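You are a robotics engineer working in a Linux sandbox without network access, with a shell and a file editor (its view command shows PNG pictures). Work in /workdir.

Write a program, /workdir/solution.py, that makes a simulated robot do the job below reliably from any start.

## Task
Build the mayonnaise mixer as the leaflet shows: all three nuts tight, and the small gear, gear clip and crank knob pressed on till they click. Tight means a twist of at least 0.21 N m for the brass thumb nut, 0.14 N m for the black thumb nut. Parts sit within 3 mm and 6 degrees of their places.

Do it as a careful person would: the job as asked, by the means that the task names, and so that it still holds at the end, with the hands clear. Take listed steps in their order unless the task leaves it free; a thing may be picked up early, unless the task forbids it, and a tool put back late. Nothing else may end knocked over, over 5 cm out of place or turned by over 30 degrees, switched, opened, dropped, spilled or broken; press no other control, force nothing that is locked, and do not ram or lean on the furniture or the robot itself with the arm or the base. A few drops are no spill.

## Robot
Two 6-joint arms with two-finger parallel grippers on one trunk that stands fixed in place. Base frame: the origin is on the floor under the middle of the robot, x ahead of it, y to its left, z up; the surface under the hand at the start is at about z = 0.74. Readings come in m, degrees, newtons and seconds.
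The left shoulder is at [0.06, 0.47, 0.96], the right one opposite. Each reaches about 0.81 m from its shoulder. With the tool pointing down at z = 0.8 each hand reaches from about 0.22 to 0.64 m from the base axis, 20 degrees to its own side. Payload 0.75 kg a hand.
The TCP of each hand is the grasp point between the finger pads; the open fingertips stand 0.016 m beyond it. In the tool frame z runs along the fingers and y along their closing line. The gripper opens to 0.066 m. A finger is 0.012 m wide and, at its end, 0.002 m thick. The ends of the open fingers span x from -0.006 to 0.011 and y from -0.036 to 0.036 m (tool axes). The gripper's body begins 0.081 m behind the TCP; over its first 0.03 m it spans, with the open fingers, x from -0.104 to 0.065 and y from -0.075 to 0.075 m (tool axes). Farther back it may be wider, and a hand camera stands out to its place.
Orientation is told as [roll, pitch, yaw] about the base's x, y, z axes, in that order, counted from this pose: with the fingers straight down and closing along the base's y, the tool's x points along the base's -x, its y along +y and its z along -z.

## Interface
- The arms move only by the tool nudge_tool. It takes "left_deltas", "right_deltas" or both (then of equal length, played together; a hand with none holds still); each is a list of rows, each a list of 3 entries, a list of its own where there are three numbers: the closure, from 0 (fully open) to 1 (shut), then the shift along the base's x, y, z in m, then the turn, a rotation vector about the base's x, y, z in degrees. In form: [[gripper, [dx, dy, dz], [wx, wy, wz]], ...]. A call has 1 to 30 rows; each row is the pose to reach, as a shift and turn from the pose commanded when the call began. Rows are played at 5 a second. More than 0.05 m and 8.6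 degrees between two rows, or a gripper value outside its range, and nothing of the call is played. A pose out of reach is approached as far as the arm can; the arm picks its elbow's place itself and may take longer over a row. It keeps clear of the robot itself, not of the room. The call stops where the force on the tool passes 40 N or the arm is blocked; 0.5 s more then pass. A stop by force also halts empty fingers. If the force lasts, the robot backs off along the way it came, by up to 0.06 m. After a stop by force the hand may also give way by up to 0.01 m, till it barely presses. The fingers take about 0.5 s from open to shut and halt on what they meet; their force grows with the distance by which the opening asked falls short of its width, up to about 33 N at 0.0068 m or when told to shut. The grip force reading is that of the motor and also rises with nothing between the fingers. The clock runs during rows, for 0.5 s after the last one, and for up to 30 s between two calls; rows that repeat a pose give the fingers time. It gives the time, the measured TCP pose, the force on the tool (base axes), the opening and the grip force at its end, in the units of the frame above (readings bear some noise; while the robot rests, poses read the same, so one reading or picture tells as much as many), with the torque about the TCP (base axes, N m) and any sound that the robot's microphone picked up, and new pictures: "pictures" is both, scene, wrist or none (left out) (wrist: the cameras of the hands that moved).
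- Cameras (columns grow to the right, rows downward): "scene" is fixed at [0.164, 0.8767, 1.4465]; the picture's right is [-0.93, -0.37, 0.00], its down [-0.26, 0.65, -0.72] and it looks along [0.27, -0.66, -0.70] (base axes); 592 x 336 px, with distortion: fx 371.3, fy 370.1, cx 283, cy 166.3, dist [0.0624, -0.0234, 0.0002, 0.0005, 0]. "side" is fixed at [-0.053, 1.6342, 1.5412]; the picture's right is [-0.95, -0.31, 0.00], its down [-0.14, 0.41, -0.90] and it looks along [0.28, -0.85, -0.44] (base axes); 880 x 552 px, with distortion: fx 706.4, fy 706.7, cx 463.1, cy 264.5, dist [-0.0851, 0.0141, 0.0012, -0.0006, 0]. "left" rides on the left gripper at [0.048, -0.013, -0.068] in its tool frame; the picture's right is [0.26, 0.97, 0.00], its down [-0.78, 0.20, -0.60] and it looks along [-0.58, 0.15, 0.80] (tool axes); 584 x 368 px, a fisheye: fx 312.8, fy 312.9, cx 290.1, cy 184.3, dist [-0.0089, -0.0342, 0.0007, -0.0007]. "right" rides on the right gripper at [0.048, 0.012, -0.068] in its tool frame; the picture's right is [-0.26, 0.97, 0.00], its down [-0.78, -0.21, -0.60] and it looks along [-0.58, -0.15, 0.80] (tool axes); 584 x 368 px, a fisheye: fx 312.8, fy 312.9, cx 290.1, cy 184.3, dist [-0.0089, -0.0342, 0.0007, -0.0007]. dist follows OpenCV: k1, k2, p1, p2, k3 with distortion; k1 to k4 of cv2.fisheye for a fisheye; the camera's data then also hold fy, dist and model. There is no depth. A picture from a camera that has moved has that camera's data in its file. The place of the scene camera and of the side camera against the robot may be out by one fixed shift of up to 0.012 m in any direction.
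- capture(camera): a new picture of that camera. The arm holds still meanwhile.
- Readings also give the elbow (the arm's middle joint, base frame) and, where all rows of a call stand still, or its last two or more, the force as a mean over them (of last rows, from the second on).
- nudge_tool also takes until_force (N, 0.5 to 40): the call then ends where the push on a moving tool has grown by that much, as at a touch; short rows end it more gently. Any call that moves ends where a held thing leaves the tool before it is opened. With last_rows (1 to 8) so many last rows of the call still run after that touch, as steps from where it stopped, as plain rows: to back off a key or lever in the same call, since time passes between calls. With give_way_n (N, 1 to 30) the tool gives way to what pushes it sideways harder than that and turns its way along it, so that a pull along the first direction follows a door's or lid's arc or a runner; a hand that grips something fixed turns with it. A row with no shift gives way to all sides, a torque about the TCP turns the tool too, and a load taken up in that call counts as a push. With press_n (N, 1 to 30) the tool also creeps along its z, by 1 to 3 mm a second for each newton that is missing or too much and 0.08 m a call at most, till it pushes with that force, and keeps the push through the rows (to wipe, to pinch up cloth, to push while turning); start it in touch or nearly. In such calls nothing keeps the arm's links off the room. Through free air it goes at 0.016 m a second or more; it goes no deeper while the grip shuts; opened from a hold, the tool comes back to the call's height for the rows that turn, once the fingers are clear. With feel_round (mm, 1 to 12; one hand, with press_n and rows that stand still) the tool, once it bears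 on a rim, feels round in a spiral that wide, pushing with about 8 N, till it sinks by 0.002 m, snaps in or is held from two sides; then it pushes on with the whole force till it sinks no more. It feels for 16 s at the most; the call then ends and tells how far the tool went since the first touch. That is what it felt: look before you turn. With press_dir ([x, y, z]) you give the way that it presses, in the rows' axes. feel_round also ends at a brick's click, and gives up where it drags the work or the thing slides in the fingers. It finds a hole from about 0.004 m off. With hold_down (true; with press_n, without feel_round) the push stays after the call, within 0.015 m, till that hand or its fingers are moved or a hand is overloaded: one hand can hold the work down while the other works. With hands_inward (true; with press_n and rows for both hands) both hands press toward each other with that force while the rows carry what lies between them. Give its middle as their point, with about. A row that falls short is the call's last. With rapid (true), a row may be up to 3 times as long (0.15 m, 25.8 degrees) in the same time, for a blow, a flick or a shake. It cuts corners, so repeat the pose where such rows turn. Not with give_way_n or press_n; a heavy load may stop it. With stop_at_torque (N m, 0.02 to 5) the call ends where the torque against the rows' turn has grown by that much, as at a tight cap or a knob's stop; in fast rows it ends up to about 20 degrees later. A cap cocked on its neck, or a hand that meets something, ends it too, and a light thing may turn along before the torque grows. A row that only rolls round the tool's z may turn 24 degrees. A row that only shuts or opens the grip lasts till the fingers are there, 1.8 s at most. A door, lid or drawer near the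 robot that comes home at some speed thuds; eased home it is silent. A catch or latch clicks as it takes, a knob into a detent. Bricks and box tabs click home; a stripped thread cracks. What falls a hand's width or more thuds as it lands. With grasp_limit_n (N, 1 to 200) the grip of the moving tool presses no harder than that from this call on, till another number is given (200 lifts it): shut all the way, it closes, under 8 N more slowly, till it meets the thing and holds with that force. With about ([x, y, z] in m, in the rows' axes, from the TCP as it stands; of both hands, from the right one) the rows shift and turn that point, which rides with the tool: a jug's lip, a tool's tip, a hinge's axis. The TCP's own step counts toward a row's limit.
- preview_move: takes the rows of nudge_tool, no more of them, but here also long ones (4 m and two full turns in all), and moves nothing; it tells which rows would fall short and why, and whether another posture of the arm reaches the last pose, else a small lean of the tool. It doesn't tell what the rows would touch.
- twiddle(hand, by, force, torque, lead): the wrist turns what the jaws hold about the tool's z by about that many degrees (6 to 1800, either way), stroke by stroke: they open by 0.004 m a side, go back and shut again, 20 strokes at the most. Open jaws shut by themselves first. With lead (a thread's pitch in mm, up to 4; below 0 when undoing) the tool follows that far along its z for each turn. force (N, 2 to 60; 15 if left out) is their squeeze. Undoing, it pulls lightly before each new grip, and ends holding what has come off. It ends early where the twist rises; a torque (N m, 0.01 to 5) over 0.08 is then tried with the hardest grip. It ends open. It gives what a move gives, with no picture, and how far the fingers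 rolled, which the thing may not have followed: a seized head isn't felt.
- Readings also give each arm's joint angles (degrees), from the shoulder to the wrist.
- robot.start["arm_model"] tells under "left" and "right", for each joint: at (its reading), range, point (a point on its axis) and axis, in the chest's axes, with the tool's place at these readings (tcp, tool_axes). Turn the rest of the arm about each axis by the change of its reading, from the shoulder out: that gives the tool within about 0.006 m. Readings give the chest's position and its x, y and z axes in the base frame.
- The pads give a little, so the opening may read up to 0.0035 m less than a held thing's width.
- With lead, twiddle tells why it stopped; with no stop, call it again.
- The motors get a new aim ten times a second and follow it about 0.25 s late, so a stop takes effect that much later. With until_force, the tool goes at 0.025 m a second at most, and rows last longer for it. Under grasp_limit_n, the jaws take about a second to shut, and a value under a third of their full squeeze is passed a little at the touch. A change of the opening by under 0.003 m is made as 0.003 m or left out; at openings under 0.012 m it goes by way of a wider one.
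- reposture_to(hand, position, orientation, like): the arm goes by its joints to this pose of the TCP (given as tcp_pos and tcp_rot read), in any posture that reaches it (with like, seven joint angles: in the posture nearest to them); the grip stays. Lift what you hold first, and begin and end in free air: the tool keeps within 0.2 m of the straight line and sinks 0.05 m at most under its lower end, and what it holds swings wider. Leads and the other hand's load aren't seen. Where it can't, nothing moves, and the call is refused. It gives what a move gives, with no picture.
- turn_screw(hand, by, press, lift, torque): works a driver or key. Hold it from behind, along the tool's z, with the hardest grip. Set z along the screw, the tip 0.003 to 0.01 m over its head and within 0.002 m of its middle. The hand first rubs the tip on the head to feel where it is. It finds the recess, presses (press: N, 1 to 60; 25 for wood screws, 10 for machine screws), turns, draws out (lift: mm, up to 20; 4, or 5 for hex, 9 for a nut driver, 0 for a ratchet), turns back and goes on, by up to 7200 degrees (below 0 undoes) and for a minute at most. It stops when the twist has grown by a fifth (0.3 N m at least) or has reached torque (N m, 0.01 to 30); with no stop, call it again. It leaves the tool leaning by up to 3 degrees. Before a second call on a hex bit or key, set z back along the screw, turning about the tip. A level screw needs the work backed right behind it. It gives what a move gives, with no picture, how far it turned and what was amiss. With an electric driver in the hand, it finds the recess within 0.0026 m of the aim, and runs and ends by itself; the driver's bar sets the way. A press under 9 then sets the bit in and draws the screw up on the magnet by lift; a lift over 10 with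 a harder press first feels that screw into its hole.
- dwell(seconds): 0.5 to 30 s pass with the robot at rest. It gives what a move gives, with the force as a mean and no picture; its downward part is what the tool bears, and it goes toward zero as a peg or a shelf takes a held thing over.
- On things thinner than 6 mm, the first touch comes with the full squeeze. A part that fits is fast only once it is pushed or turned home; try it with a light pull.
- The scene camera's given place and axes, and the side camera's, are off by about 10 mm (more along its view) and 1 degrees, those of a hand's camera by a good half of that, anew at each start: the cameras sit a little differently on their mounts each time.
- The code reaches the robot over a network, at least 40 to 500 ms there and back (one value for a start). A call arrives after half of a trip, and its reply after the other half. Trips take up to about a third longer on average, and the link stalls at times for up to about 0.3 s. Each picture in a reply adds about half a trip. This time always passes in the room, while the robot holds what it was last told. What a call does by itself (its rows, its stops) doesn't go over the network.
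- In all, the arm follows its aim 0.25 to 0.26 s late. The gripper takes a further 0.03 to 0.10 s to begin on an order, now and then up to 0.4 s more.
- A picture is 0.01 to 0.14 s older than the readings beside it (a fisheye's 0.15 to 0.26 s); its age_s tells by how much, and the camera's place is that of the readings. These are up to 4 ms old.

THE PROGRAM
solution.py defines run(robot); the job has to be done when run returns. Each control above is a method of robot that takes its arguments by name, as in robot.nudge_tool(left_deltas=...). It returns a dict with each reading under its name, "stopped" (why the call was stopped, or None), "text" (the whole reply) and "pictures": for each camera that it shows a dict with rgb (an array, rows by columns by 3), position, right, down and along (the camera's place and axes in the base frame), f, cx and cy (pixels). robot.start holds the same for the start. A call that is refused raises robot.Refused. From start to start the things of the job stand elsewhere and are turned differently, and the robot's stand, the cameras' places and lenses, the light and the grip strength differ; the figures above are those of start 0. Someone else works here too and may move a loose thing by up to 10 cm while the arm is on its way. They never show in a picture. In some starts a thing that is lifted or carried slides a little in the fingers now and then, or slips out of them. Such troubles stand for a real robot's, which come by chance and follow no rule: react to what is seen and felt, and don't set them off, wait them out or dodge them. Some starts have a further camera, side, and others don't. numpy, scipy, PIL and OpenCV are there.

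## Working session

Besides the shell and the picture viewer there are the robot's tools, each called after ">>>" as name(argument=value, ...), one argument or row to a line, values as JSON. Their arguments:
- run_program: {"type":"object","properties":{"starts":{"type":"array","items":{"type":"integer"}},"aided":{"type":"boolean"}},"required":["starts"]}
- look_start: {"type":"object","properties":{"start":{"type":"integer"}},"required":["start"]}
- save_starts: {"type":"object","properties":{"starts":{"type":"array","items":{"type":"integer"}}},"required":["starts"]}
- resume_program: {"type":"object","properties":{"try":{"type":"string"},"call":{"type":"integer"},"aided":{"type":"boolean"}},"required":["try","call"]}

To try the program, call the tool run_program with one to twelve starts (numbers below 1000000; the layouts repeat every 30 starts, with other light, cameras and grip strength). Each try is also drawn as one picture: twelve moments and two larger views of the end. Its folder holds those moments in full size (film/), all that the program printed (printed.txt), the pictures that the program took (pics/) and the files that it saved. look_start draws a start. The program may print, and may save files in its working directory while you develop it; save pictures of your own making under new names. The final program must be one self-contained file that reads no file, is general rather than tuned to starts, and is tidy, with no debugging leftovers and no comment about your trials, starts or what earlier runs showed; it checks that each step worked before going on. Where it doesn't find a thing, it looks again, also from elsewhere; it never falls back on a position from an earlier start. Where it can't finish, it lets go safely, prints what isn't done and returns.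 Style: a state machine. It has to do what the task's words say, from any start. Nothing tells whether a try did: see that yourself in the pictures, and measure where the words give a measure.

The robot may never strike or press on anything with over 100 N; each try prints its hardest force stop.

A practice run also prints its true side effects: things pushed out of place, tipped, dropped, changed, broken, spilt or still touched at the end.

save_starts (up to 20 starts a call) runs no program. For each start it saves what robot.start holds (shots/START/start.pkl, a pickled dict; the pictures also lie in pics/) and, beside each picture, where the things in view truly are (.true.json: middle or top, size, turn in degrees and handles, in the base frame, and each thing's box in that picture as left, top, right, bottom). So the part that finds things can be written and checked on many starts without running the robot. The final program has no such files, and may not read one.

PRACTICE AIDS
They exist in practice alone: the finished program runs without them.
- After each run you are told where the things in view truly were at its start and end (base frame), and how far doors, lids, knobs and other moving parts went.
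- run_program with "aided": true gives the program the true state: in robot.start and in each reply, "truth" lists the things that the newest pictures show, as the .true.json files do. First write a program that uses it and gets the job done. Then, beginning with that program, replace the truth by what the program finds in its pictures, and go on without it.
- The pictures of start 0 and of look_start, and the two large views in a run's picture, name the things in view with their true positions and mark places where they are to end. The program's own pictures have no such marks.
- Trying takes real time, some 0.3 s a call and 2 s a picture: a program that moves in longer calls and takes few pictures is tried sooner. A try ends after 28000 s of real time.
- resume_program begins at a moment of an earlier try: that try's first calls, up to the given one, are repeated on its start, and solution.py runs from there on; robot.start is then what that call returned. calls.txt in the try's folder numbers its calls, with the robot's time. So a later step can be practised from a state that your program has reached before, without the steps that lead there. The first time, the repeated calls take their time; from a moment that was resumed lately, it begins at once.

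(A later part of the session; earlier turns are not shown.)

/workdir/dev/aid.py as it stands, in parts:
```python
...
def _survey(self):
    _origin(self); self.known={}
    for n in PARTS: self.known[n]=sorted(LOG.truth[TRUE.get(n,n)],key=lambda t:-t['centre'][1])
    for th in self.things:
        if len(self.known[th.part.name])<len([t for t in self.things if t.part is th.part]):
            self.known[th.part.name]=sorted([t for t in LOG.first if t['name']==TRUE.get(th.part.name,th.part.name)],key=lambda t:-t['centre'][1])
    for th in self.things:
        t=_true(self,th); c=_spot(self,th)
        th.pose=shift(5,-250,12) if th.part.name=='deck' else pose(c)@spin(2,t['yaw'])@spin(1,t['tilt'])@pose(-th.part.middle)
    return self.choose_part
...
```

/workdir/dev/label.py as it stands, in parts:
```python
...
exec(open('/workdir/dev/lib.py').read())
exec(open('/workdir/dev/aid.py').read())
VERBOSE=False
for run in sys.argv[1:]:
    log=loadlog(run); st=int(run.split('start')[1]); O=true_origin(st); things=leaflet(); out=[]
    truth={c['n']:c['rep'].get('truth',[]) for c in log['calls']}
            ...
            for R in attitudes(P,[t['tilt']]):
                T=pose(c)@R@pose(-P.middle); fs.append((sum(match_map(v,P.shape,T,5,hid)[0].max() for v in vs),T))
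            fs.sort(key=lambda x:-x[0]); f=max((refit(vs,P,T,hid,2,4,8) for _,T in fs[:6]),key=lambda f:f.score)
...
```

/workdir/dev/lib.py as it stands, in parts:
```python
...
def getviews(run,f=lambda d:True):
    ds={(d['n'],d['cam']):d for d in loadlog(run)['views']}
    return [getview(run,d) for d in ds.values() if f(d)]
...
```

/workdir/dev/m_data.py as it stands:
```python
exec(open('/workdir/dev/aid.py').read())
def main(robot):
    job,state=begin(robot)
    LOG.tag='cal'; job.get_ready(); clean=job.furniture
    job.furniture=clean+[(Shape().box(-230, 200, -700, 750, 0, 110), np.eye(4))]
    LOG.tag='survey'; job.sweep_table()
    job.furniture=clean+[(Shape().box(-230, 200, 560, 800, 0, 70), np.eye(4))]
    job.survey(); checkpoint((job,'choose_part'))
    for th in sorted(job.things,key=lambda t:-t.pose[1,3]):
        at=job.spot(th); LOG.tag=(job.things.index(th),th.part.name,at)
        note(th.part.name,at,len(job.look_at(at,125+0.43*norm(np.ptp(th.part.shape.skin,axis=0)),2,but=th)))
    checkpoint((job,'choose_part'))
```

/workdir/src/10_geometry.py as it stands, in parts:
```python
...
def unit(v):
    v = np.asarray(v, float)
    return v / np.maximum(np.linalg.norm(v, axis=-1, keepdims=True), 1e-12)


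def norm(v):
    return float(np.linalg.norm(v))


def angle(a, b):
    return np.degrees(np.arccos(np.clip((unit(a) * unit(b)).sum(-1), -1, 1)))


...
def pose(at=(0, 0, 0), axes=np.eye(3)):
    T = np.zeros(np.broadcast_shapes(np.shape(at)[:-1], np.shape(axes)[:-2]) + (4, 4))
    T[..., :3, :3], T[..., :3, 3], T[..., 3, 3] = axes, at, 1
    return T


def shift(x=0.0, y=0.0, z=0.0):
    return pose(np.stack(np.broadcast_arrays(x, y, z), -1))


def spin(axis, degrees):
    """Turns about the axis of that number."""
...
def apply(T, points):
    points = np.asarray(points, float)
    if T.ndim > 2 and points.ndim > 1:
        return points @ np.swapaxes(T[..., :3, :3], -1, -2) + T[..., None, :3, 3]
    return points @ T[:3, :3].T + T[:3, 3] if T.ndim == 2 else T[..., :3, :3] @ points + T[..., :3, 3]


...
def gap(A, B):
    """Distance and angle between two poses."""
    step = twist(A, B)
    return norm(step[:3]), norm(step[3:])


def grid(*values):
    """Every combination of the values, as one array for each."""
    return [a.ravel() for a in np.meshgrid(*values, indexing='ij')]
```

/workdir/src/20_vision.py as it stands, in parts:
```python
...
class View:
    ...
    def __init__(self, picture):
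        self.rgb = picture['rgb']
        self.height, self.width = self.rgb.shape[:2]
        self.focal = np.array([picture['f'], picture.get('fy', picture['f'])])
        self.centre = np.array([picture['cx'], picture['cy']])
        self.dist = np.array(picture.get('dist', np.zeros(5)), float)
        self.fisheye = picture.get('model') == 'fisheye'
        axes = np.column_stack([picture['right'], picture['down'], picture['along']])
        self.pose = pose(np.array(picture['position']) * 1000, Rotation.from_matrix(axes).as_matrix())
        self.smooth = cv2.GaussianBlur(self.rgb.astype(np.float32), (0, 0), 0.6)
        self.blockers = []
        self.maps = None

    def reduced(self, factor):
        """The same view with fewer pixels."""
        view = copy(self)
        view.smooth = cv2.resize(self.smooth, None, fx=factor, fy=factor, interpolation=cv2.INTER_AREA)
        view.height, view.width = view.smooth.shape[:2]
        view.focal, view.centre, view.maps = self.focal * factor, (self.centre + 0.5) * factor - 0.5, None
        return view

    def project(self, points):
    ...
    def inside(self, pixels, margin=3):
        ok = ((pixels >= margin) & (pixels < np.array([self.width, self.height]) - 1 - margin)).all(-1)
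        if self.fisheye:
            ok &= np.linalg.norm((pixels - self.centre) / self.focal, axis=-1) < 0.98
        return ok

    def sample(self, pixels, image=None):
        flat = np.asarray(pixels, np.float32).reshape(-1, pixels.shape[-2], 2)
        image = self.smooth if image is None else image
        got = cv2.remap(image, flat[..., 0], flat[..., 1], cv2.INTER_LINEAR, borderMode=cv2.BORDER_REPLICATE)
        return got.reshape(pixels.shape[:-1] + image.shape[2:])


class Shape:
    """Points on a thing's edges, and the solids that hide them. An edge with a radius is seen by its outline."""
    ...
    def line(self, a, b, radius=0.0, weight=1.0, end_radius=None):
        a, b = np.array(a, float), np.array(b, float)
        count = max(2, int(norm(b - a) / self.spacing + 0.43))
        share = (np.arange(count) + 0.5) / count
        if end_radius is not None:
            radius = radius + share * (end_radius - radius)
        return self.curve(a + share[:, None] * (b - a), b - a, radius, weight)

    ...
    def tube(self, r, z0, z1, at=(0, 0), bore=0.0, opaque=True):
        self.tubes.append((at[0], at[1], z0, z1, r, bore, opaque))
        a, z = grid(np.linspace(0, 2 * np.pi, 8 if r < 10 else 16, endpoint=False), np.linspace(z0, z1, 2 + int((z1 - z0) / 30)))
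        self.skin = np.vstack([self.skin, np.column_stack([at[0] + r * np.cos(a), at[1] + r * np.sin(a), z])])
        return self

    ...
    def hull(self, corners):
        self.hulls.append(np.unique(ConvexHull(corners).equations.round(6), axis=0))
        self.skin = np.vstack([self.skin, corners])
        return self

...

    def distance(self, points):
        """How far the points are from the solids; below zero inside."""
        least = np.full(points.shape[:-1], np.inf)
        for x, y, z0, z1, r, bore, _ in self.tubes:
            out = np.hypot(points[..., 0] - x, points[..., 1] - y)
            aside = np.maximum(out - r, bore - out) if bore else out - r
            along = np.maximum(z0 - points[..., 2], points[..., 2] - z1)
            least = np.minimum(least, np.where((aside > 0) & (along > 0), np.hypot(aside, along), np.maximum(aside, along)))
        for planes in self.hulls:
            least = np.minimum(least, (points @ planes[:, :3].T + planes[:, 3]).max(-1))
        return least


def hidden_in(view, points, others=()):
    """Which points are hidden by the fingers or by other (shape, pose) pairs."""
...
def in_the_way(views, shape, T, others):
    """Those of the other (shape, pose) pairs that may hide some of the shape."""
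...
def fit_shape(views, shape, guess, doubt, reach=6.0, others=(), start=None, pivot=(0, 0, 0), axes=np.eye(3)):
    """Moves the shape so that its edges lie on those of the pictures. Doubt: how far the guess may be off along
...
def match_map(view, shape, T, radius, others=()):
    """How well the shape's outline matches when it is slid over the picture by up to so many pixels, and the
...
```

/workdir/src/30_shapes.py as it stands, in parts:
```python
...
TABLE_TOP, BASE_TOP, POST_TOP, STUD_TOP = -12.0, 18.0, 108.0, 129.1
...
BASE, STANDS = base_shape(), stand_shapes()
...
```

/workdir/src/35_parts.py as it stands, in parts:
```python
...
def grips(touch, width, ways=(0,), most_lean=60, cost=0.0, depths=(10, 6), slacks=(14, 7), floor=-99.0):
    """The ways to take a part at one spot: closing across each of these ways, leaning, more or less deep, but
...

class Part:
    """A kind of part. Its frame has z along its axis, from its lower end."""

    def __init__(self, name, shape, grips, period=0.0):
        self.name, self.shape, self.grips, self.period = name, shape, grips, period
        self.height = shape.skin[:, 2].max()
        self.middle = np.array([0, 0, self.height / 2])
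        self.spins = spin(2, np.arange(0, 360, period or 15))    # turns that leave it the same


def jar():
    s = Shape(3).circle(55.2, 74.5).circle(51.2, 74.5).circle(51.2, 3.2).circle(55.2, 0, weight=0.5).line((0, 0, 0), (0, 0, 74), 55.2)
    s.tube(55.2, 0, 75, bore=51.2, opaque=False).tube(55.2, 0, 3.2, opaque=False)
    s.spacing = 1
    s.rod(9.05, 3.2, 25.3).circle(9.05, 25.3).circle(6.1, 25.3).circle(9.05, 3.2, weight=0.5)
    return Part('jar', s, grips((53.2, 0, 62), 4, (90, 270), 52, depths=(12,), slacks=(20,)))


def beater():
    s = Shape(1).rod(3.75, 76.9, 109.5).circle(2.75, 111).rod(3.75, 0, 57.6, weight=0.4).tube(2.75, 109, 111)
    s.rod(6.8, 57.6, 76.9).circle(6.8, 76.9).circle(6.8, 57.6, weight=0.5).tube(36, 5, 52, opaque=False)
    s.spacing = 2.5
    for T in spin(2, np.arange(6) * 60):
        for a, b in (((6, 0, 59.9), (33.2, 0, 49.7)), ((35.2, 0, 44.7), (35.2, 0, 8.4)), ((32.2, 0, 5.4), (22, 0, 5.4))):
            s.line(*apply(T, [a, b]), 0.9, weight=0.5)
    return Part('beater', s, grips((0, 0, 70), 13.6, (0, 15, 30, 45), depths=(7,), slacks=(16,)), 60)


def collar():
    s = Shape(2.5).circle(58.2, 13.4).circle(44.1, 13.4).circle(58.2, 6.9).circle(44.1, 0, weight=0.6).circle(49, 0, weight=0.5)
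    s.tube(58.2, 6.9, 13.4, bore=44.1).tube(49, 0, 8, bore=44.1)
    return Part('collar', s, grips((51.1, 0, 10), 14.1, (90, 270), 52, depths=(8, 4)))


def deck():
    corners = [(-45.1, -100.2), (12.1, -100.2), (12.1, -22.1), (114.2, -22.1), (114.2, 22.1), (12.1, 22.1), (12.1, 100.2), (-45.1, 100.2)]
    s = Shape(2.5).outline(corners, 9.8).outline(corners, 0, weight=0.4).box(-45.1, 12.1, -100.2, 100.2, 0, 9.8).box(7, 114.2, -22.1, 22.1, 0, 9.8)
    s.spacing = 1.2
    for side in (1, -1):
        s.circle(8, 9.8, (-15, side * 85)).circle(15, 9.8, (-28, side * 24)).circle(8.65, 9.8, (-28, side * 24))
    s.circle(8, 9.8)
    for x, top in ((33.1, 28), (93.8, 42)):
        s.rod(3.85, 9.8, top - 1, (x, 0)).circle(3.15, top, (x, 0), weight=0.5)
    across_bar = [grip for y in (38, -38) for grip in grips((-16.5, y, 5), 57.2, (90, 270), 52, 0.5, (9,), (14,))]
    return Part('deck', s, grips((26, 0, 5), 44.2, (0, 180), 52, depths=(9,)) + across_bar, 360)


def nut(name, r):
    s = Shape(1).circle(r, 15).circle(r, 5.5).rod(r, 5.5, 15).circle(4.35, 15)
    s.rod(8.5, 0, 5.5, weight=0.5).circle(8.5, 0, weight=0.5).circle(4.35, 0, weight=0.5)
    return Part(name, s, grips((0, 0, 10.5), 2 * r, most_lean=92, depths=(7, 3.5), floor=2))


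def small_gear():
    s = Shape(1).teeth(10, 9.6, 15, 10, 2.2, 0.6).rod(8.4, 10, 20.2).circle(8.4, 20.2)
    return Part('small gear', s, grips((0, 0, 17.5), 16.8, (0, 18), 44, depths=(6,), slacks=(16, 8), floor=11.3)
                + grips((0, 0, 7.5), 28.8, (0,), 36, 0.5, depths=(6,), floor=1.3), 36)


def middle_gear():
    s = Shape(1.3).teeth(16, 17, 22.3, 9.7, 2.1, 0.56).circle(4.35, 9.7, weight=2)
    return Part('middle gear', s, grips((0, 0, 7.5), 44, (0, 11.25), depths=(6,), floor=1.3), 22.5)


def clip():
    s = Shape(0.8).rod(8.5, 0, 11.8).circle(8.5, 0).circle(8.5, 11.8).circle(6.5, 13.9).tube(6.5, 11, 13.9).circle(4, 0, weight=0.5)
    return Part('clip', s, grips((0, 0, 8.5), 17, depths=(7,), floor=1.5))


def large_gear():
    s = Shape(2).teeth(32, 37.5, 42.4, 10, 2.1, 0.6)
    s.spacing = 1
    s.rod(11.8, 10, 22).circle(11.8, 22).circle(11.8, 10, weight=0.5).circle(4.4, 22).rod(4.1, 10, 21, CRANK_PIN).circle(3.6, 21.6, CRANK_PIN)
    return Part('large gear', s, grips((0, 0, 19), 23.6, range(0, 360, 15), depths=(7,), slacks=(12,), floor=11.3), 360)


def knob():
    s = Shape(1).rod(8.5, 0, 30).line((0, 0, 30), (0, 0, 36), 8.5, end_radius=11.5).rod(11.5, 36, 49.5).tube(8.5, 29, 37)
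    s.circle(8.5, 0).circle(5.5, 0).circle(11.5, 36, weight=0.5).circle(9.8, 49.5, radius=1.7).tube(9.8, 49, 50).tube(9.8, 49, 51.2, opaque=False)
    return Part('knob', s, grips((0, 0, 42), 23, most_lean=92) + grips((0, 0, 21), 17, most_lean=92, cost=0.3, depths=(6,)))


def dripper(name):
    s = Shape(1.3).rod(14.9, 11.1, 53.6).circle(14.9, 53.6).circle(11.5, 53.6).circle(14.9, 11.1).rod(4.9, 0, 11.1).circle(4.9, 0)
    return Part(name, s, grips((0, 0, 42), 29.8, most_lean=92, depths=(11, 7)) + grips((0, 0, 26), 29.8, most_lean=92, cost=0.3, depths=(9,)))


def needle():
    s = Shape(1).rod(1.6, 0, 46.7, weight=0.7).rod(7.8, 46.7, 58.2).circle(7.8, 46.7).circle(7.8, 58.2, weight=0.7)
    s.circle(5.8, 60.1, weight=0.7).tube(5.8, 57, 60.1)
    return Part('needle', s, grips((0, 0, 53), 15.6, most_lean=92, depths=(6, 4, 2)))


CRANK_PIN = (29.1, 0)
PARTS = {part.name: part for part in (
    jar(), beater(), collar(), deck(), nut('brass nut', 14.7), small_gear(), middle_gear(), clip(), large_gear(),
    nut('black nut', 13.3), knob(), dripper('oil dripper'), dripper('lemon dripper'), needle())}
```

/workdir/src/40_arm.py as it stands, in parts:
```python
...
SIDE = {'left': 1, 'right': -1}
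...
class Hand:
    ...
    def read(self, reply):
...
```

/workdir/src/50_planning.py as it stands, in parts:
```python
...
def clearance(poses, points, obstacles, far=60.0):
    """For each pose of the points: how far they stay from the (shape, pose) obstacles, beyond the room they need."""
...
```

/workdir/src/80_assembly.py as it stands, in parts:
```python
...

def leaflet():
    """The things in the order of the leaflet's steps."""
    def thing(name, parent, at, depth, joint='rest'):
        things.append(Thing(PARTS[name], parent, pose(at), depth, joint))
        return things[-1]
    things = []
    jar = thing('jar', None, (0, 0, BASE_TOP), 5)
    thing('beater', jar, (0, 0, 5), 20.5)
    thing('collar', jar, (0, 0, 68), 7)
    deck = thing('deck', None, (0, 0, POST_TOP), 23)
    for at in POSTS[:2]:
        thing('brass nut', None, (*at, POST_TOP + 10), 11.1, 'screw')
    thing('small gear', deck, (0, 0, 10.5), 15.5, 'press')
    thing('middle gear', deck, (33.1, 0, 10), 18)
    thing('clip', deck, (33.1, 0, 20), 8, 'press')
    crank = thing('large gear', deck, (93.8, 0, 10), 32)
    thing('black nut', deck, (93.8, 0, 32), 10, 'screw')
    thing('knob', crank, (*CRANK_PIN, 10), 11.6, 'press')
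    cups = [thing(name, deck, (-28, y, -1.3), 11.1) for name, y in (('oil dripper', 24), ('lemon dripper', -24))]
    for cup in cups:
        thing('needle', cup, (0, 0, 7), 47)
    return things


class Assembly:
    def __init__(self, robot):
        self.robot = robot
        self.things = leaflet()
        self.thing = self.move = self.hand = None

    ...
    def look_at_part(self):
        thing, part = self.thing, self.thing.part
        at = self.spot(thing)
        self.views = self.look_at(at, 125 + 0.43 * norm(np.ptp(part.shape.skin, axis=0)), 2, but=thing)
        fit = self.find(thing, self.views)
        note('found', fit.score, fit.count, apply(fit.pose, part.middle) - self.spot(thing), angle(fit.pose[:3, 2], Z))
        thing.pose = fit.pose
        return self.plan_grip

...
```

View /workdir/v/a.png

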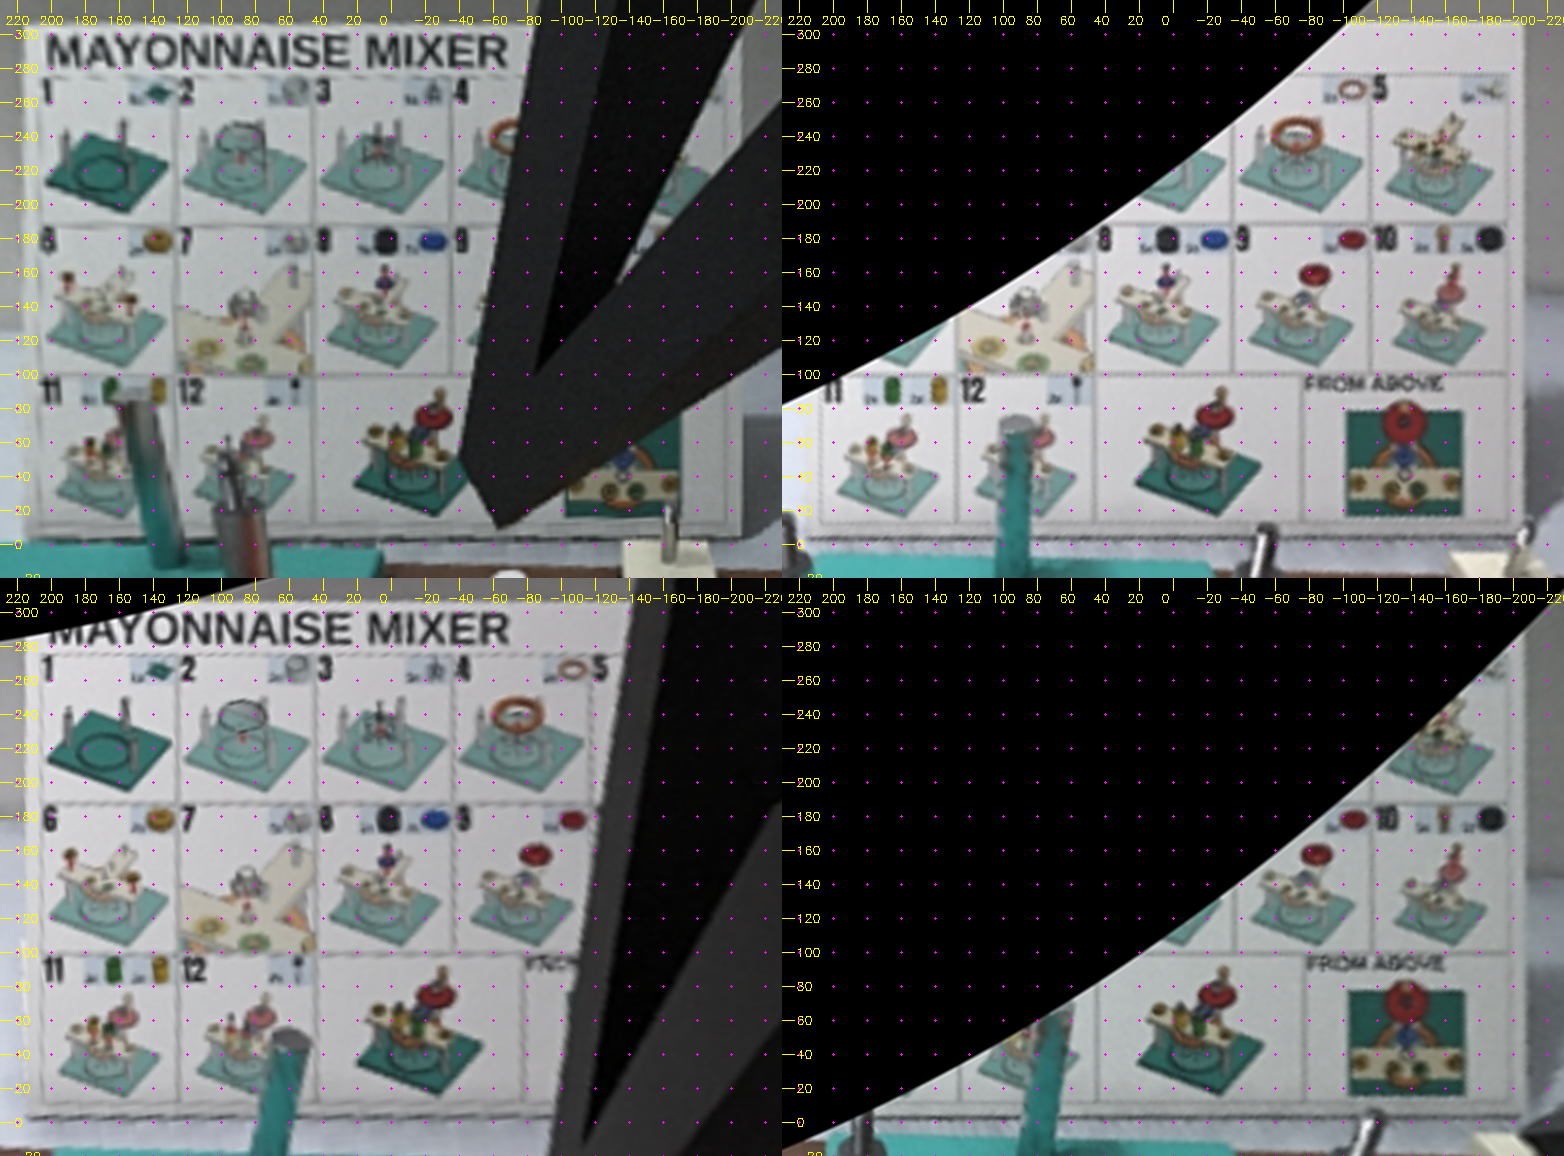

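```bash
cd /workdir
python3 - <<'E'
p='src/35_parts.py'; s=open(p).read()
a=s.index("class Part:"); b=s.index("def jar():")
s=s[:a]+'''class Part:
    """A kind of part. Its frame has z along its axis, from its lower end. Its tint is the logarithm of red and of
    blue over green, its tilts are those that it may rest at, and its period is the turn that leaves it the same."""

    def __init__(self, name, shape, grips, tint=None, tilts=(0,), period=0.0):
        self.name, self.shape, self.grips, self.tint, self.tilts, self.period = name, shape, grips, tint, tilts, period
        low, high = shape.skin.min(0), shape.skin.max(0)
        self.size = norm(high - low)
        points = np.column_stack(grid(*np.linspace(low, high, 24).T))
        core = points[shape.distance(points, opaque=True) < -1.2]
        self.middle, self.core = core.mean(0), core[::1 + len(core) // 150]
        self.spins = spin(2, np.arange(0, 360, period or 15))


'''+s[b:]
s=s.replace("""    return Part('jar', s, grips((53.2, 0, 62), 4, (90, 270), 52, depths=(12,), slacks=(20,)))""","""    return Part('jar', s, grips((53.2, 0, 62), 4, (90, 270), 52, depths=(12,), slacks=(20,)))""")
s=s.replace("slacks=(16,)), 60)","slacks=(16,)), period=60)")
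s=s.replace("(90, 270), 52, depths=(8, 4)))","(90, 270), 52, depths=(8, 4)), (0.48, -0.53), (0, 11))")
s=s.replace("+ across_bar, 360)","+ across_bar, (0.04, -0.11), period=360)")
s=s.replace("def nut(name, r):","def nut(name, r, tint):").replace("depths=(7, 3.5), floor=2))","depths=(7, 3.5), floor=2), tint, (0, 23, 40, 57, 73, 90, 180))")
s=s.replace("depths=(6,), floor=1.3), 36)","depths=(6,), floor=1.3), GREY, (0, 20, 39), 36)")
s=s.replace("floor=1.3), 22.5)","floor=1.3), (-0.45, 0.48), (0, 10, 21, 33), 22.5)")
s=s.replace("depths=(7,), floor=1.5))","depths=(7,), floor=1.5), GREY)")
s=s.replace("floor=11.3), 360)","floor=11.3), (1.3, -0.14), (0, 12), 360)")
s=s.replace("cost=0.3, depths=(6,)))","cost=0.3, depths=(6,)), (0.25, -0.39), (0, 85))")
s=s.replace("def dripper(name):","def dripper(name, tint):").replace("cost=0.3, depths=(9,)))","cost=0.3, depths=(9,)), tint, (0, 90))")
s=s.replace("depths=(6, 4, 2)))","depths=(6, 4, 2)), GREY, (0, 70, 83, 96, 109, 180))")
s=s.replace("CRANK_PIN = (29.1, 0)","CRANK_PIN, GREY = (29.1, 0), (0.01, 0.0)")
s=s.replace("nut('brass nut', 14.7)","nut('brass nut', 14.7, (0.28, -1.08))").replace("nut('black nut', 13.3)","nut('black nut', 13.3, GREY)")
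s=s.replace("dripper('oil dripper'), dripper('lemon dripper')","dripper('oil dripper', (0.25, -1.5)), dripper('lemon dripper', (-0.55, -0.91))")
s=s.replace("CRANK_PIN, GREY =",'''def leaflet():
    """The leaflet on its easel, with the lines that are printed on it."""
    def at(y, up):
        return up * 0.5, y, up * 0.866
    s = Shape(5).hull([at(y, up) for y in (211, -211) for up in (0, 305)] + [(170, 211, 0), (170, -211, 0)])
    for y, low, high, weight in ((211, 3, 305, 0.5), (-211, 3, 305, 0.5), (120, 12, 276, 0.5), (39, 12, 276, 0.5), (-108, 17, 78, 4), (-177, 17, 78, 4)):
        s.line(at(y, low), at(y, high), weight=weight)
    for up, left, right, weight in ((3, 211, -211, 1), (100, 201, -201, 0.5), (17, -108, -177, 4), (78, -108, -177, 4)):
        s.line(at(left, up), at(right, up), weight=weight)
    return Part('leaflet', s, [], period=360)


CRANK_PIN, GREY =''')
s=s.rstrip()+"\nLEAFLET = leaflet()\n\n\n"
open(p,'w').write(s)
p='src/20_vision.py'; s=open(p).read()
s=s.replace('''    def distance(self, points):''','''    def distance(self, points, opaque=False):''').replace("for x, y, z0, z1, r, bore, _ in self.tubes:\n            out =","for x, y, z0, z1, r, bore, _ in (tube for tube in self.tubes if tube[6] or not opaque):\n            out =")
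s=s.replace("        self.maps = None\n","        self.cast = np.zeros(2)    # the tint that white has in it\n        self.maps = None\n",1)
open(p,'w').write(s)
p='src/80_assembly.py'; s=open(p).read()
s=s.replace("def leaflet():","def kit():").replace("self.things = leaflet()","self.things = kit()").replace("norm(np.ptp(part.shape.skin, axis=0))","part.size")
open(p,'w').write(s)
for p in ('dev/aid.py','dev/label.py'):
    s=open(p).read().replace("leaflet()","kit()").replace("th.part.middle","centre_of(th.part)").replace("part.middle","centre_of(part)").replace("P.middle","centre_of(P)")
    if 'aid' in p: s="def centre_of(p): return np.array([0,0,p.shape.skin[:,2].max()/2])\n"+s
    open(p,'w').write(s)
E
cat > src/65_finding.py <<'E'
# ----------------------------------------------------------------------------
# Finding the parts: their colours tell where to try, and their edges how they lie.
# ----------------------------------------------------------------------------
CLOTH_TINT = (0.42, -0.68)


def off_tray(at):
    return np.maximum(np.abs(at[..., 0] + 20) - 150, np.abs(at[..., 1]) - 400)


def ground_at(at):
    return np.where(off_tray(at) > 0, TABLE_TOP, 0.0)


def tint_of(colours, cast):
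    logs = np.log(colours + 6.0)
    return logs[..., ::2] - logs[..., 1:2] - cast


def likeness(tints, tint):
    """From 0 to 1. A colour may be paler or deeper than told, but its hue has to fit."""
    off, depth = tints - tint, norm(tint)
    along = off @ unit(tint)
    return np.exp(-0.5 * ((along / (0.055 + 0.22 * depth)) ** 2 + ((off ** 2).sum(-1) - along ** 2) / (0.055 + 0.05 * depth) ** 2))


def in_sight(view, points, others=()):
    ok = view.inside(view.project(points))
    ok[ok] = ~hidden_in(view, points[ok], others)
    return ok


def colour_cast(views):
    """The tint that the white table has in these pictures."""
    spots = np.column_stack(grid(np.arange(-200, 160, 10), np.arange(-560, 560, 10), [TABLE_TOP]))
    spots = spots[off_tray(spots) > 15]
    colours = np.concatenate([view.sample(view.project(spots)[None])[0][in_sight(view, spots)] for view in views])
    return np.median(tint_of(colours, 0), 0)


class Chart:
    """What several pictures show at each spot just over the tray and the table."""
    STEP = 2.5

    def __init__(self, views, low, high):
        self.views = views
        self.spots = np.stack(np.meshgrid(*(np.arange(a, b, self.STEP) for a, b in zip(low, high)), [0.0], indexing='ij'), -1)[:, :, 0]
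        self.spots[..., 2] = ground_at(self.spots) + 9
        self.layers = []
        for view in views:
            way = view.pose[:3, 3] - self.spots
            weight = (250 * way[..., 2] / (way ** 2).sum(-1)) ** 4
            seen = np.linalg.norm(way[..., :2], axis=-1) < 1.1 * way[..., 2]
            seen[seen] = in_sight(view, self.spots[seen], [(BASE, np.eye(4))])
            small = view.reduced(0.5)
            around = cv2.medianBlur(small.smooth.astype(np.uint8), 71).astype(np.float32)
            here, around = (small.sample(small.project(self.spots), image)[seen] for image in (small.smooth, around))
            tints = tint_of(here, view.cast)
            odd = ((tints - tint_of(around, view.cast)) ** 2).sum(1) / 0.11 ** 2 + (np.log((here[:, 1] + 6) / (around[:, 1] + 6)) / 0.6) ** 2
            self.layers.append((seen, weight[seen], tints, 1 - np.exp(-odd)))

    def share(self, tint, only_odd=True):
        """For each spot, the share of the pictures that have that tint there."""
        total, weights = np.zeros(self.spots.shape[:2]), np.full(self.spots.shape[:2], 0.03)
        for seen, weight, tints, odd in self.layers:
            total[seen] += weight * likeness(tints, tint) * (odd if only_odd else 1)
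            weights[seen] += weight
        return total / weights

    def blobs(self, part, count):
        """The spots that look most like the part's top."""
        inner, outer = np.percentile(np.linalg.norm((part.core - part.middle)[:, :2], axis=1), (0, 100)) + (-3, 1)
        steps = np.arange(-int(outer / self.STEP) - 5, int(outer / self.STEP) + 6) * self.STEP
        out = np.abs(np.hypot(*np.meshgrid(steps, steps)) - (inner + outer) / 2) - (outer - inner) / 2
        on, beside = out < 0, (out > 4) & (out < 12)
        heat = cv2.filter2D(self.share(part.tint), -1, on / on.sum() - 0.7 * beside / beside.sum())
        peaks = (heat == cv2.dilate(heat, np.ones((len(steps),) * 2))) & (heat > max(0.03, 0.2 * heat.max()))
        return self.spots[peaks][np.argsort(-heat[peaks])[:count]]

    def tiles(self, size):
        step = int(size / self.STEP)
        return self.spots[step // 2::step, step // 2::step].reshape(-1, 3)

    def cloth(self, others):
        """The shape of the heap of cloth, or None."""
        cloth = self.share(CLOTH_TINT, only_odd=False) > 0.3
        cloth[cloth] = clearance(pose(self.spots[cloth]), np.zeros((1, 4)), others) > 12
        count, labels, stats, _ = cv2.connectedComponentsWithStats(cv2.morphologyEx(cloth.astype(np.uint8), cv2.MORPH_CLOSE, np.ones((5, 5))))
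        if count < 2 or stats[1:, 4].max() * self.STEP ** 2 < 5000:
            return None
        spots = self.spots[labels == 1 + stats[1:, 4].argmax()]
        rim = spots[(spots @ spin(2, np.arange(0, 360, 20))[:, :3, 0].T).argmax(0)] - spots.mean(0)
        return Shape().hull(spots.mean(0) + np.vstack([0.95 * rim - 9 * Z, 0.85 * rim + 15 * Z, 0.5 * rim + 55 * Z]))


def attitudes(part, tilts, period):
    """The turns that the part may rest in, so close together that its outline moves by a few millimetres."""
    phases = np.arange(0, period, min(period / 3, 480 / part.size)) if period else [0]
    return [spin(2, way) @ spin(1, tilt) @ spin(2, phase - way) for tilt in tilts for phase in phases
            for way in np.linspace(0, 360, max(1, int(np.sin(np.radians(tilt)) * part.size * 0.6)), endpoint=False)]


def best_views(views, at, size, others, count=2):
    """The pictures that show most of what is round a spot, and from nearest."""
    points = at + size * np.column_stack(grid(*[(-0.5, 0, 0.5)] * 2, (0, 0.3)))
    worth = [in_sight(view, points, others).mean() ** 2 / norm(view.pose[:3, 3] - at) ** 2 for view in views]
    return [views[k] for k in np.argsort(worth)[::-1][:count] if worth[k] > 0]


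def rough_poses(views, part, at, radius, turns, others):
    """For each turn of a part that rests near a spot: how well its outline matches at best, and its pose then."""
    coarse = [view.reduced(min(1.0, 1.2 * norm(view.pose[:3, 3] - at) / view.focal[0])) for view in views]
    others = in_the_way(views, part.shape, pose(at), others)
    steps = np.arange(-radius, radius + 0.1, 1.0)
    spots = np.column_stack([*grid(at[0] + steps, at[1] + steps), np.zeros(len(steps) ** 2)])
    grounds = {12.0, 0.0} if part.name == 'deck' else {float(ground_at(at + 25 * way)) for way in (X, Y, -X, -Y)}
    matches = []
    for ground in grounds:
        spots[:, 2] = ground + 10
        slides = [view.project(spots) - view.project(spots[len(spots) // 2]) for view in coarse]
        reaches = [int(np.abs(slide).max()) + 1 for slide in slides]
        cells = [tuple(np.round(slide + reach).astype(int).T[::-1]) for slide, reach in zip(slides, reaches)]
        for R in turns:
            lying = R @ pose(-part.middle)
            lying = shift(z=-10 - apply(lying, part.shape.skin)[:, 2].min()) @ lying
            total, weight = np.zeros(len(spots)), 0.1
            for view, reach, cell in zip(coarse, reaches, cells):
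                match, share = match_map(view, part.shape, pose(spots[len(spots) // 2]) @ lying, reach, others)
                total, weight = total + share * match[cell], weight + share
            matches.append((total.max() / weight, pose(spots[total.argmax()]) @ lying))
    return matches


def refit(views, part, guess, others, off=2.0, tilt=3.0, reach=6.0):
    doubt = [off, off, off, tilt, tilt, tilt if part.period else 0.1]
    return fit_shape(views, part.shape, guess, doubt, reach, others, pivot=part.middle)


def colour_fits(views, part, T, others):
    """How much of the part at that pose has the part's colour."""
    points = apply(T, part.core)
    fits = np.concatenate([likeness(tint_of(view.sample(view.project(points)[None])[0], view.cast), part.tint)[in_sight(view, points, others)]
                           for view in views])
    return float(fits.mean()) if len(fits) else 0.0


def turned_to_pin(views, gear, T, others):
    """The large gear's pose, turned so that its pin is where the pictures show something that isn't red."""
    poses = T @ spin(2, np.arange(0, 360, 11.25))
    pins = apply(poses, np.column_stack(grid(CRANK_PIN[0] + np.array([-2, 0, 2]), (-2, 0, 2), (14, 17, 20))))
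    pale = [(1 - likeness(tint_of(view.sample(view.project(pins)), view.cast), gear.tint))
            * in_sight(view, pins, list(others) + [(Shape().tube(11.8, 10, 22), T)]) for view in views]
    return poses[np.sum(pale, (0, 2)).argmax()]


def best_fit(views, part, matches, others, count=5):
    """Fits the best of the rough poses. Its score is then that of edges and colour together."""
    fits = []
    for _, T in sorted(matches, key=lambda match: -match[0])[:count]:
        near = best_views(views, apply(T, part.middle), 0.6 * part.size, others)
        fit = refit(near, part, T, others, 3.0, 7.0, 8.0)
        if part.name == 'large gear':
            fit = refit(near, part, turned_to_pin(near, part, fit.pose, others), others)
        fit.edge=fit.score
        if part.tint and near:
            fit.score *= min(1.0, colour_fits(near, part, fit.pose, others) / 0.5)
        fits.append(fit)
    return max(fits, key=lambda fit: fit.score)


def search_near(views, part, at, radius, others, tilts=None):
    turns = attitudes(part, tilts or part.tilts, 11.25 if part.name == 'large gear' else part.period)
    return rough_poses(best_views(views, at, 0.6 * part.size, others), part, at, radius, turns, others)


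def search_chart(chart, part, others):
    """The part's likely fits in the chart, best first."""
    if part.tint:
        radius = 6 + 0.25 * norm(np.ptp(part.core, axis=0))
        groups = [search_near(chart.views, part, at, radius, others) for at in chart.blobs(part, 7)
                  if clearance(pose(at)[None], np.zeros((1, 4)), others) > 0]
    else:
        groups = [search_near(chart.views, part, at, 36, others) for at in chart.tiles(70)]
        groups = sorted(groups, key=lambda matches: -max(score for score, _ in matches))[:4]
    return sorted((best_fit(chart.views, part, matches, others) for matches in groups), key=lambda fit: -fit.score)


E
cat > dev/find_test.py <<'E'
exec(open('/workdir/dev/lib.py').read())
for run in sys.argv[1:]:
    lab=pickle.load(open(f'runs/{run}/labels.pkl','rb')); vs=getviews(run,lambda d:d['tag']=='survey')
    for cam in SIDE:
        mine=[v for v in vs if v.d['cam']==cam]; c=colour_cast(mine)
        for v in mine: v.cast=c
    t0=time.time(); chart=Chart(vs,(-215,-580),(300,720)); print(run,f'chart {time.time()-t0:.1f}s')
    others=[(s,np.eye(4)) for s in (BASE,*STANDS)]
    for n in ('deck','large gear','collar','middle gear','lemon dripper','oil dripper','knob','brass nut','jar','beater','small gear','black nut','needle','clip'):
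        P=PARTS[n]; t0=time.time(); fits=search_chart(chart,P,others); out=[]
        for f in fits[:5]:
            m=apply(f.pose,P.middle); l=min(lab,key=lambda l:norm(apply(l['pose'],PARTS[l['name']].middle)-m)); d=norm(apply(l['pose'],PARTS[l['name']].middle)-m)
            ok=l['name']==n and d<8
            out.append(f"{f.score:.2f}/{f.edge:.2f}"+(f"*({d:.0f},{angle(f.pose[:3,2],l['pose'][:3,2]) if P.period!=360 else gap(f.pose,l['pose'])[1]:.0f})" if ok else f"[{l['name'] if d<25 else m[:2].astype(int)}]"))
        print('  ',n.ljust(14),f'{time.time()-t0:.1f}s',*out)
        if P.tint!=GREY: others+=[(P.shape,l['pose']) for l in lab if l['name']==n]
E
export OMP_NUM_THREADS=1 OPENBLAS_NUM_THREADS=1; python3 dev/find_test.py 018_start30 > /tmp/a.txt 2>&1 & python3 dev/find_test.py 018_start35 > /tmp/b.txt 2>&1; wait; cat /tmp/a.txt /tmp/b.txt
```

```text
018_start30 chart 1.1s
   deck           93.3s 0.76/0.76*(1,0) 0.25/0.25[[ 243 -104]] 0.24/0.24[[-263  -41]] 0.13/0.20[[-30 449]] 0.12/0.20[[ 76 114]]
   large gear     0.9s 0.55/0.61*(1,11)
   collar         1.2s 0.91/0.92*(1,0) 0.15/0.17[[ 17 629]] 0.10/0.12[[-32 671]]
   middle gear    0.6s 0.45/0.74*(1,0)
   lemon dripper  0.8s 0.52/0.78*(1,0) 0.07/0.33[[ -27 -270]]
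   oil dripper    1.8s 0.77/0.90*(0,0) 0.09/0.24[brass nut] 0.05/0.42[[ -16 -229]] 0.03/0.18[brass nut]
   knob           2.5s 0.66/0.66*(1,0) 0.66/0.66*(1,0) 0.32/0.39[[-64 651]] 0.31/0.31[[-59 719]] 0.21/0.23[[ 85 641]]
Traceback (most recent call last):
  File "/workdir/dev/find_test.py", line 10, in <module>
    P=PARTS[n]; t0=time.time(); fits=search_chart(chart,P,others); out=[]
                                     ~~~~~~~~~~~~^^^^^^^^^^^^^^^^
  File "/workdir/src/65_finding.py", line 180, in search_chart
    groups = [search_near(chart.views, part, at, radius, others) for at in chart.blobs(part, 7)
              ~~~~~~~~~~~^^^^^^^^^^^^^^^^^^^^^^^^^^^^^^^^^^^^^^^
  File "/workdir/src/65_finding.py", line 173, in search_near
    return rough_poses(best_views(views, at, 0.6 * part.size, others), part, at, radius, turns, others)
  File "/workdir/src/65_finding.py", line 113, in rough_poses
    others = in_the_way(views, part.shape, pose(at), others)
  File "/workdir/src/20_vision.py", line 199, in in_the_way
    lines = np.concatenate([np.linspace(middle, view.pose[:3, 3], 20) for view in views])
ValueError: need at least one array to concatenate
018_start35 chart 1.1s
   deck           86.5s 0.81/0.81*(1,0) 0.17/0.17[[ 236 -197]] 0.15/0.18[[-154  569]] 0.08/0.16[[-202  146]] 0.06/0.08[[-194 -402]]
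   large gear     1.1s 0.49/0.49*(1,1)
   collar         2.8s 0.84/0.92*(1,1) 0.12/0.19[[ 48 619]] 0.03/0.12[[ -6 342]] 0.02/0.11[knob] 0.02/0.10[[-127   85]]
   middle gear    1.1s 0.43/0.43*(1,1)
Traceback (most recent call last):
  File "/workdir/dev/find_test.py", line 10, in <module>
    P=PARTS[n]; t0=time.time(); fits=search_chart(chart,P,others); out=[]
                                     ~~~~~~~~~~~~^^^^^^^^^^^^^^^^
  File "/workdir/src/65_finding.py", line 180, in search_chart
    groups = [search_near(chart.views, part, at, radius, others) for at in chart.blobs(part, 7)
              ~~~~~~~~~~~^^^^^^^^^^^^^^^^^^^^^^^^^^^^^^^^^^^^^^^
  File "/workdir/src/65_finding.py", line 173, in search_near
    return rough_poses(best_views(views, at, 0.6 * part.size, others), part, at, radius, turns, others)
  File "/workdir/src/65_finding.py", line 113, in rough_poses
    others = in_the_way(views, part.shape, pose(at), others)
  File "/workdir/src/20_vision.py", line 199, in in_the_way
    lines = np.concatenate([np.linspace(middle, view.pose[:3, 3], 20) for view in views])
ValueError: need at least one array to concatenate
```

```bash
cd /workdir && python3 - <<'E'
p='src/65_finding.py'; s=open(p).read()
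s=s.replace('''    phases = np.arange(0, period, min(period / 3, 480 / part.size)) if period else [0]''','''    phases = np.arange(0, period, min(period / 3, 5)) if period else [0]''')
s=s.replace('''    return [views[k] for k in np.argsort(worth)[::-1][:count] if worth[k] > 0]''','''    return [views[k] for k in np.argsort(worth)[::-1][:count]]''')
s=s.replace('''    coarse = [view.reduced(min(1.0, 1.2 * norm(view.pose[:3, 3] - at) / view.focal[0])) for view in views]
''','''    grain = 3.0 if part.size > 200 else 0.85
    coarse = [view.reduced(min(1.0, norm(view.pose[:3, 3] - at) / view.focal[0] / grain)) for view in views]
''').replace("radius + 0.1, 1.0)","radius + 0.1, 1.2 * grain)")
s=s.replace("    steps = np.arange(-radius, radius + 0.1, 1.2 * grain)\n","    steps = np.linspace(-radius, radius, 2 * int(radius / grain / 1.2) + 1)\n")
s=s.replace("3.0, 7.0, 8.0)","3.0, 7.0, 14.0 if part.size > 200 else 8.0)").replace("if part.tint and near:","if part.tint:")
a=s.index("def search_chart")
s=s[:a]+'''def search_chart(chart, part, count, others):
    """The part's likely fits in the chart, best first. The search ends once so many of them are beyond doubt."""
    if part.tint:
        radius = 6 + 0.2 * norm(np.ptp(part.core, axis=0))
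        groups = (search_near(chart.views, part, at, radius, others) for at in chart.blobs(part, 7, others))
    else:
        groups = [search_near(chart.views, part, at, 36, others) for at in chart.tiles(70)]
        groups = sorted(groups, key=lambda matches: -max(score for score, _ in matches))[:4]
    fits = []
    for matches in groups:
        fits = apart(fits + [best_fit(chart.views, part, matches, others)], part)
        if part.tint != GREY and sum(fit.score > 0.45 for fit in fits) >= count:
            break
    return fits


def apart(fits, part):
    """The fits from best to worst, without those that overlap a better one."""
    kept = []
    for fit in sorted(fits, key=lambda fit: -fit.score):
        if not overlaps(part, fit.pose, [(part.shape, other.pose) for other in kept]):
            kept.append(fit)
    return kept


def overlaps(part, T, others):
    return clearance(pose(apply(T, part.core)), np.zeros((1, 4)), others, 5.0).clip(-1, 0).mean() < -0.15


'''
s=s.replace("def blobs(self, part, count):","def blobs(self, part, count, others):")
s=s.replace("""        return self.spots[peaks][np.argsort(-heat[peaks])[:count]]""","""        peaks[peaks] = clearance(pose(self.spots[peaks]), np.zeros((1, 4)), others) > 3
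        return self.spots[peaks][np.argsort(-heat[peaks])[:count]]""")
open(p,'w').write(s)
p='dev/find_test.py'; s=open(p).read()
s=s.replace("search_chart(chart,P,others)","search_chart(chart,P,sum(l['name']==n for l in lab),others)").replace("(-215,-580)","(-205,-580)")
open(p,'w').write(s)
E
export OMP_NUM_THREADS=1 OPENBLAS_NUM_THREADS=1; python3 dev/find_test.py 018_start30 018_start33 > /tmp/a.txt 2>&1 & python3 dev/find_test.py 018_start35 018_start32 > /tmp/b.txt 2>&1; wait; cat /tmp/a.txt /tmp/b.txt
```

```text
018_start30 chart 1.1s
   deck           1.3s 0.76/0.76*(1,0)
   large gear     0.7s 0.55/0.61*(1,11)
   collar         0.4s 0.92/0.92*(1,0)
   middle gear    0.8s 0.45/0.74*(1,0)
   lemon dripper  0.4s 0.52/0.78*(1,0)
   oil dripper    0.4s 0.77/0.90*(0,0)
   knob           0.5s 0.66/0.66*(1,0)
   brass nut      1.6s 0.71/0.71*(2,2) 0.68/0.68*(1,1)
   jar            11.3s 0.70/0.70*(2,1)
   beater         23.2s 0.58/0.58*(0,0)
   small gear     8.1s 0.66/0.66*(1,1) 0.44/0.44[[-210 -403]] 0.27/0.37[[-165 -159]] 0.26/0.26[[-67 596]] 0.23/0.23[[-176 -340]]
   black nut      5.2s 0.63/0.63*(7,5) 0.46/0.46[small gear] 0.39/0.39[[-70 607]] 0.36/0.36[[-170 -237]] 0.35/0.35[[-172 -149]]
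   needle         6.0s 0.43/0.43[clip] 0.39/0.40[brass nut] 0.35/0.44[[-170 -224]] 0.29/0.35[[  8 515]] 0.28/0.28[small gear]
   clip           1.1s 0.80/0.80*(0,2) 0.41/0.41[small gear] 0.28/0.28[[-179 -341]] 0.28/0.28[black nut] 0.25/0.28[[-168 -228]]
018_start33 chart 1.2s
   deck           1.4s 0.91/0.91*(1,0)
   large gear     0.7s 0.28/0.67*(1,11)
   collar         0.5s 0.88/0.88*(1,0)
   middle gear    0.7s 0.77/0.77*(0,1)
   lemon dripper  0.5s 0.76/0.77*(3,1)
   oil dripper    0.4s 0.64/0.74*(4,0)
   knob           0.5s 0.68/0.68*(3,0)
   brass nut      1.8s 0.74/0.74*(2,1) 0.71/0.71*(2,2)
   jar            10.2s 0.79/0.79*(2,0)
   beater         22.6s 0.27/0.27[[104   3]] 0.22/0.22[[ 219 -194]] 0.16/0.16[[213  47]] 0.00/0.00[[258 680]]
   small gear     7.4s 0.73/0.73*(1,2) 0.22/0.22[[-65 602]] 0.21/0.21[black nut] 0.18/0.44[[142 426]] 0.18/0.18[[ 208 -356]]
   black nut      4.0s 0.74/0.74*(1,3) 0.47/0.47[[138 361]] 0.43/0.43[small gear] 0.41/0.41[[-49 580]] 0.36/0.36[[ 219 -355]]
   needle         6.5s 0.55/0.55[clip] 0.33/0.33[[-116    1]] 0.29/0.29[small gear] 0.27/0.27[[135 350]] 0.25/0.25[[ 127 -136]]
   clip           1.0s 0.81/0.81*(1,2) 0.47/0.47[small gear] 0.28/0.28[black nut] 0.19/0.19[[141 358]] 0.19/0.19[[108 587]]
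018_start35 chart 1.1s
   deck           1.3s 0.81/0.81*(1,0)
   large gear     0.8s 0.49/0.49*(1,1)
   collar         0.4s 0.84/0.92*(1,1)
   middle gear    1.6s 0.43/0.43*(1,1)
   lemon dripper  0.5s 0.63/0.68*(3,1)
   oil dripper    1.0s 0.11/0.25[brass nut] 0.06/0.29[brass nut]
   knob           0.5s 0.57/0.57*(2,1)
   brass nut      1.6s 0.73/0.73*(3,3) 0.49/0.49*(3,2)
   jar            11.1s 0.52/0.52*(2,0) 0.21/0.21[[268  41]] 0.14/0.14[[274 163]]
   beater         22.9s 0.49/0.49*(1,0) 0.19/0.19[[267 717]]
   small gear     7.0s 0.45/0.45[[-76 604]] 0.39/0.39[[-49 557]] 0.23/0.23[[-203  642]] 0.19/0.19[brass nut] 0.18/0.18[[  67 -405]]
   black nut      4.9s 0.64/0.64[[-207  644]] 0.62/0.62[black nut] 0.48/0.48[[  60 -404]] 0.47/0.47[[  40 -404]] 0.46/0.46[[-170  103]]
   needle         6.5s 0.65/0.65*(2,2) 0.37/0.37[clip] 0.37/0.37[[123 139]] 0.30/0.30[[  71 -404]] 0.24/0.24[[136 330]]
   clip           1.0s 0.69/0.69*(1,2) 0.50/0.50[needle] 0.33/0.33[[139 336]] 0.26/0.26[black nut] 0.19/0.19[[-204  649]]
018_start32 chart 1.2s
   deck           1.4s 0.89/0.89*(1,0)
   large gear     0.7s 0.67/0.67*(1,0)
   collar         0.5s 0.66/0.86*(1,0)
   middle gear    0.9s 0.74/0.74*(3,1)
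   lemon dripper  0.4s 0.66/0.85*(2,0)
   oil dripper    1.8s 0.43/0.83*(2,1) 0.11/0.26[brass nut] 0.10/0.21[brass nut] 0.01/0.27[[ -35 -248]]
   knob           0.5s 0.50/0.50*(2,4)
   brass nut      1.7s 0.73/0.73*(2,1) 0.66/0.66[brass nut]
   jar            10.4s 0.72/0.72*(2,0) 0.16/0.16[[ 226 -135]]
   beater         22.1s 0.59/0.59*(1,0)
   small gear     8.8s 0.66/0.66*(2,2) 0.52/0.52[[-70 597]] 0.27/0.27[brass nut] 0.23/0.28[[127 314]] 0.22/0.24[[155 371]]
   black nut      5.0s 0.65/0.65*(2,3) 0.55/0.55[[138 318]] 0.46/0.46[[-169  -66]] 0.46/0.46[small gear] 0.44/0.44[[133 353]]
   needle         6.2s 0.67/0.67*(1,2) 0.38/0.38[clip] 0.34/0.45[[127 312]] 0.31/0.31[[131 335]] 0.27/0.44[[129 392]]
   clip           1.0s 0.76/0.76*(1,2) 0.41/0.41[small gear] 0.33/0.33[black nut] 0.25/0.25[[136 343]] 0.22/0.22[[138 302]]
```

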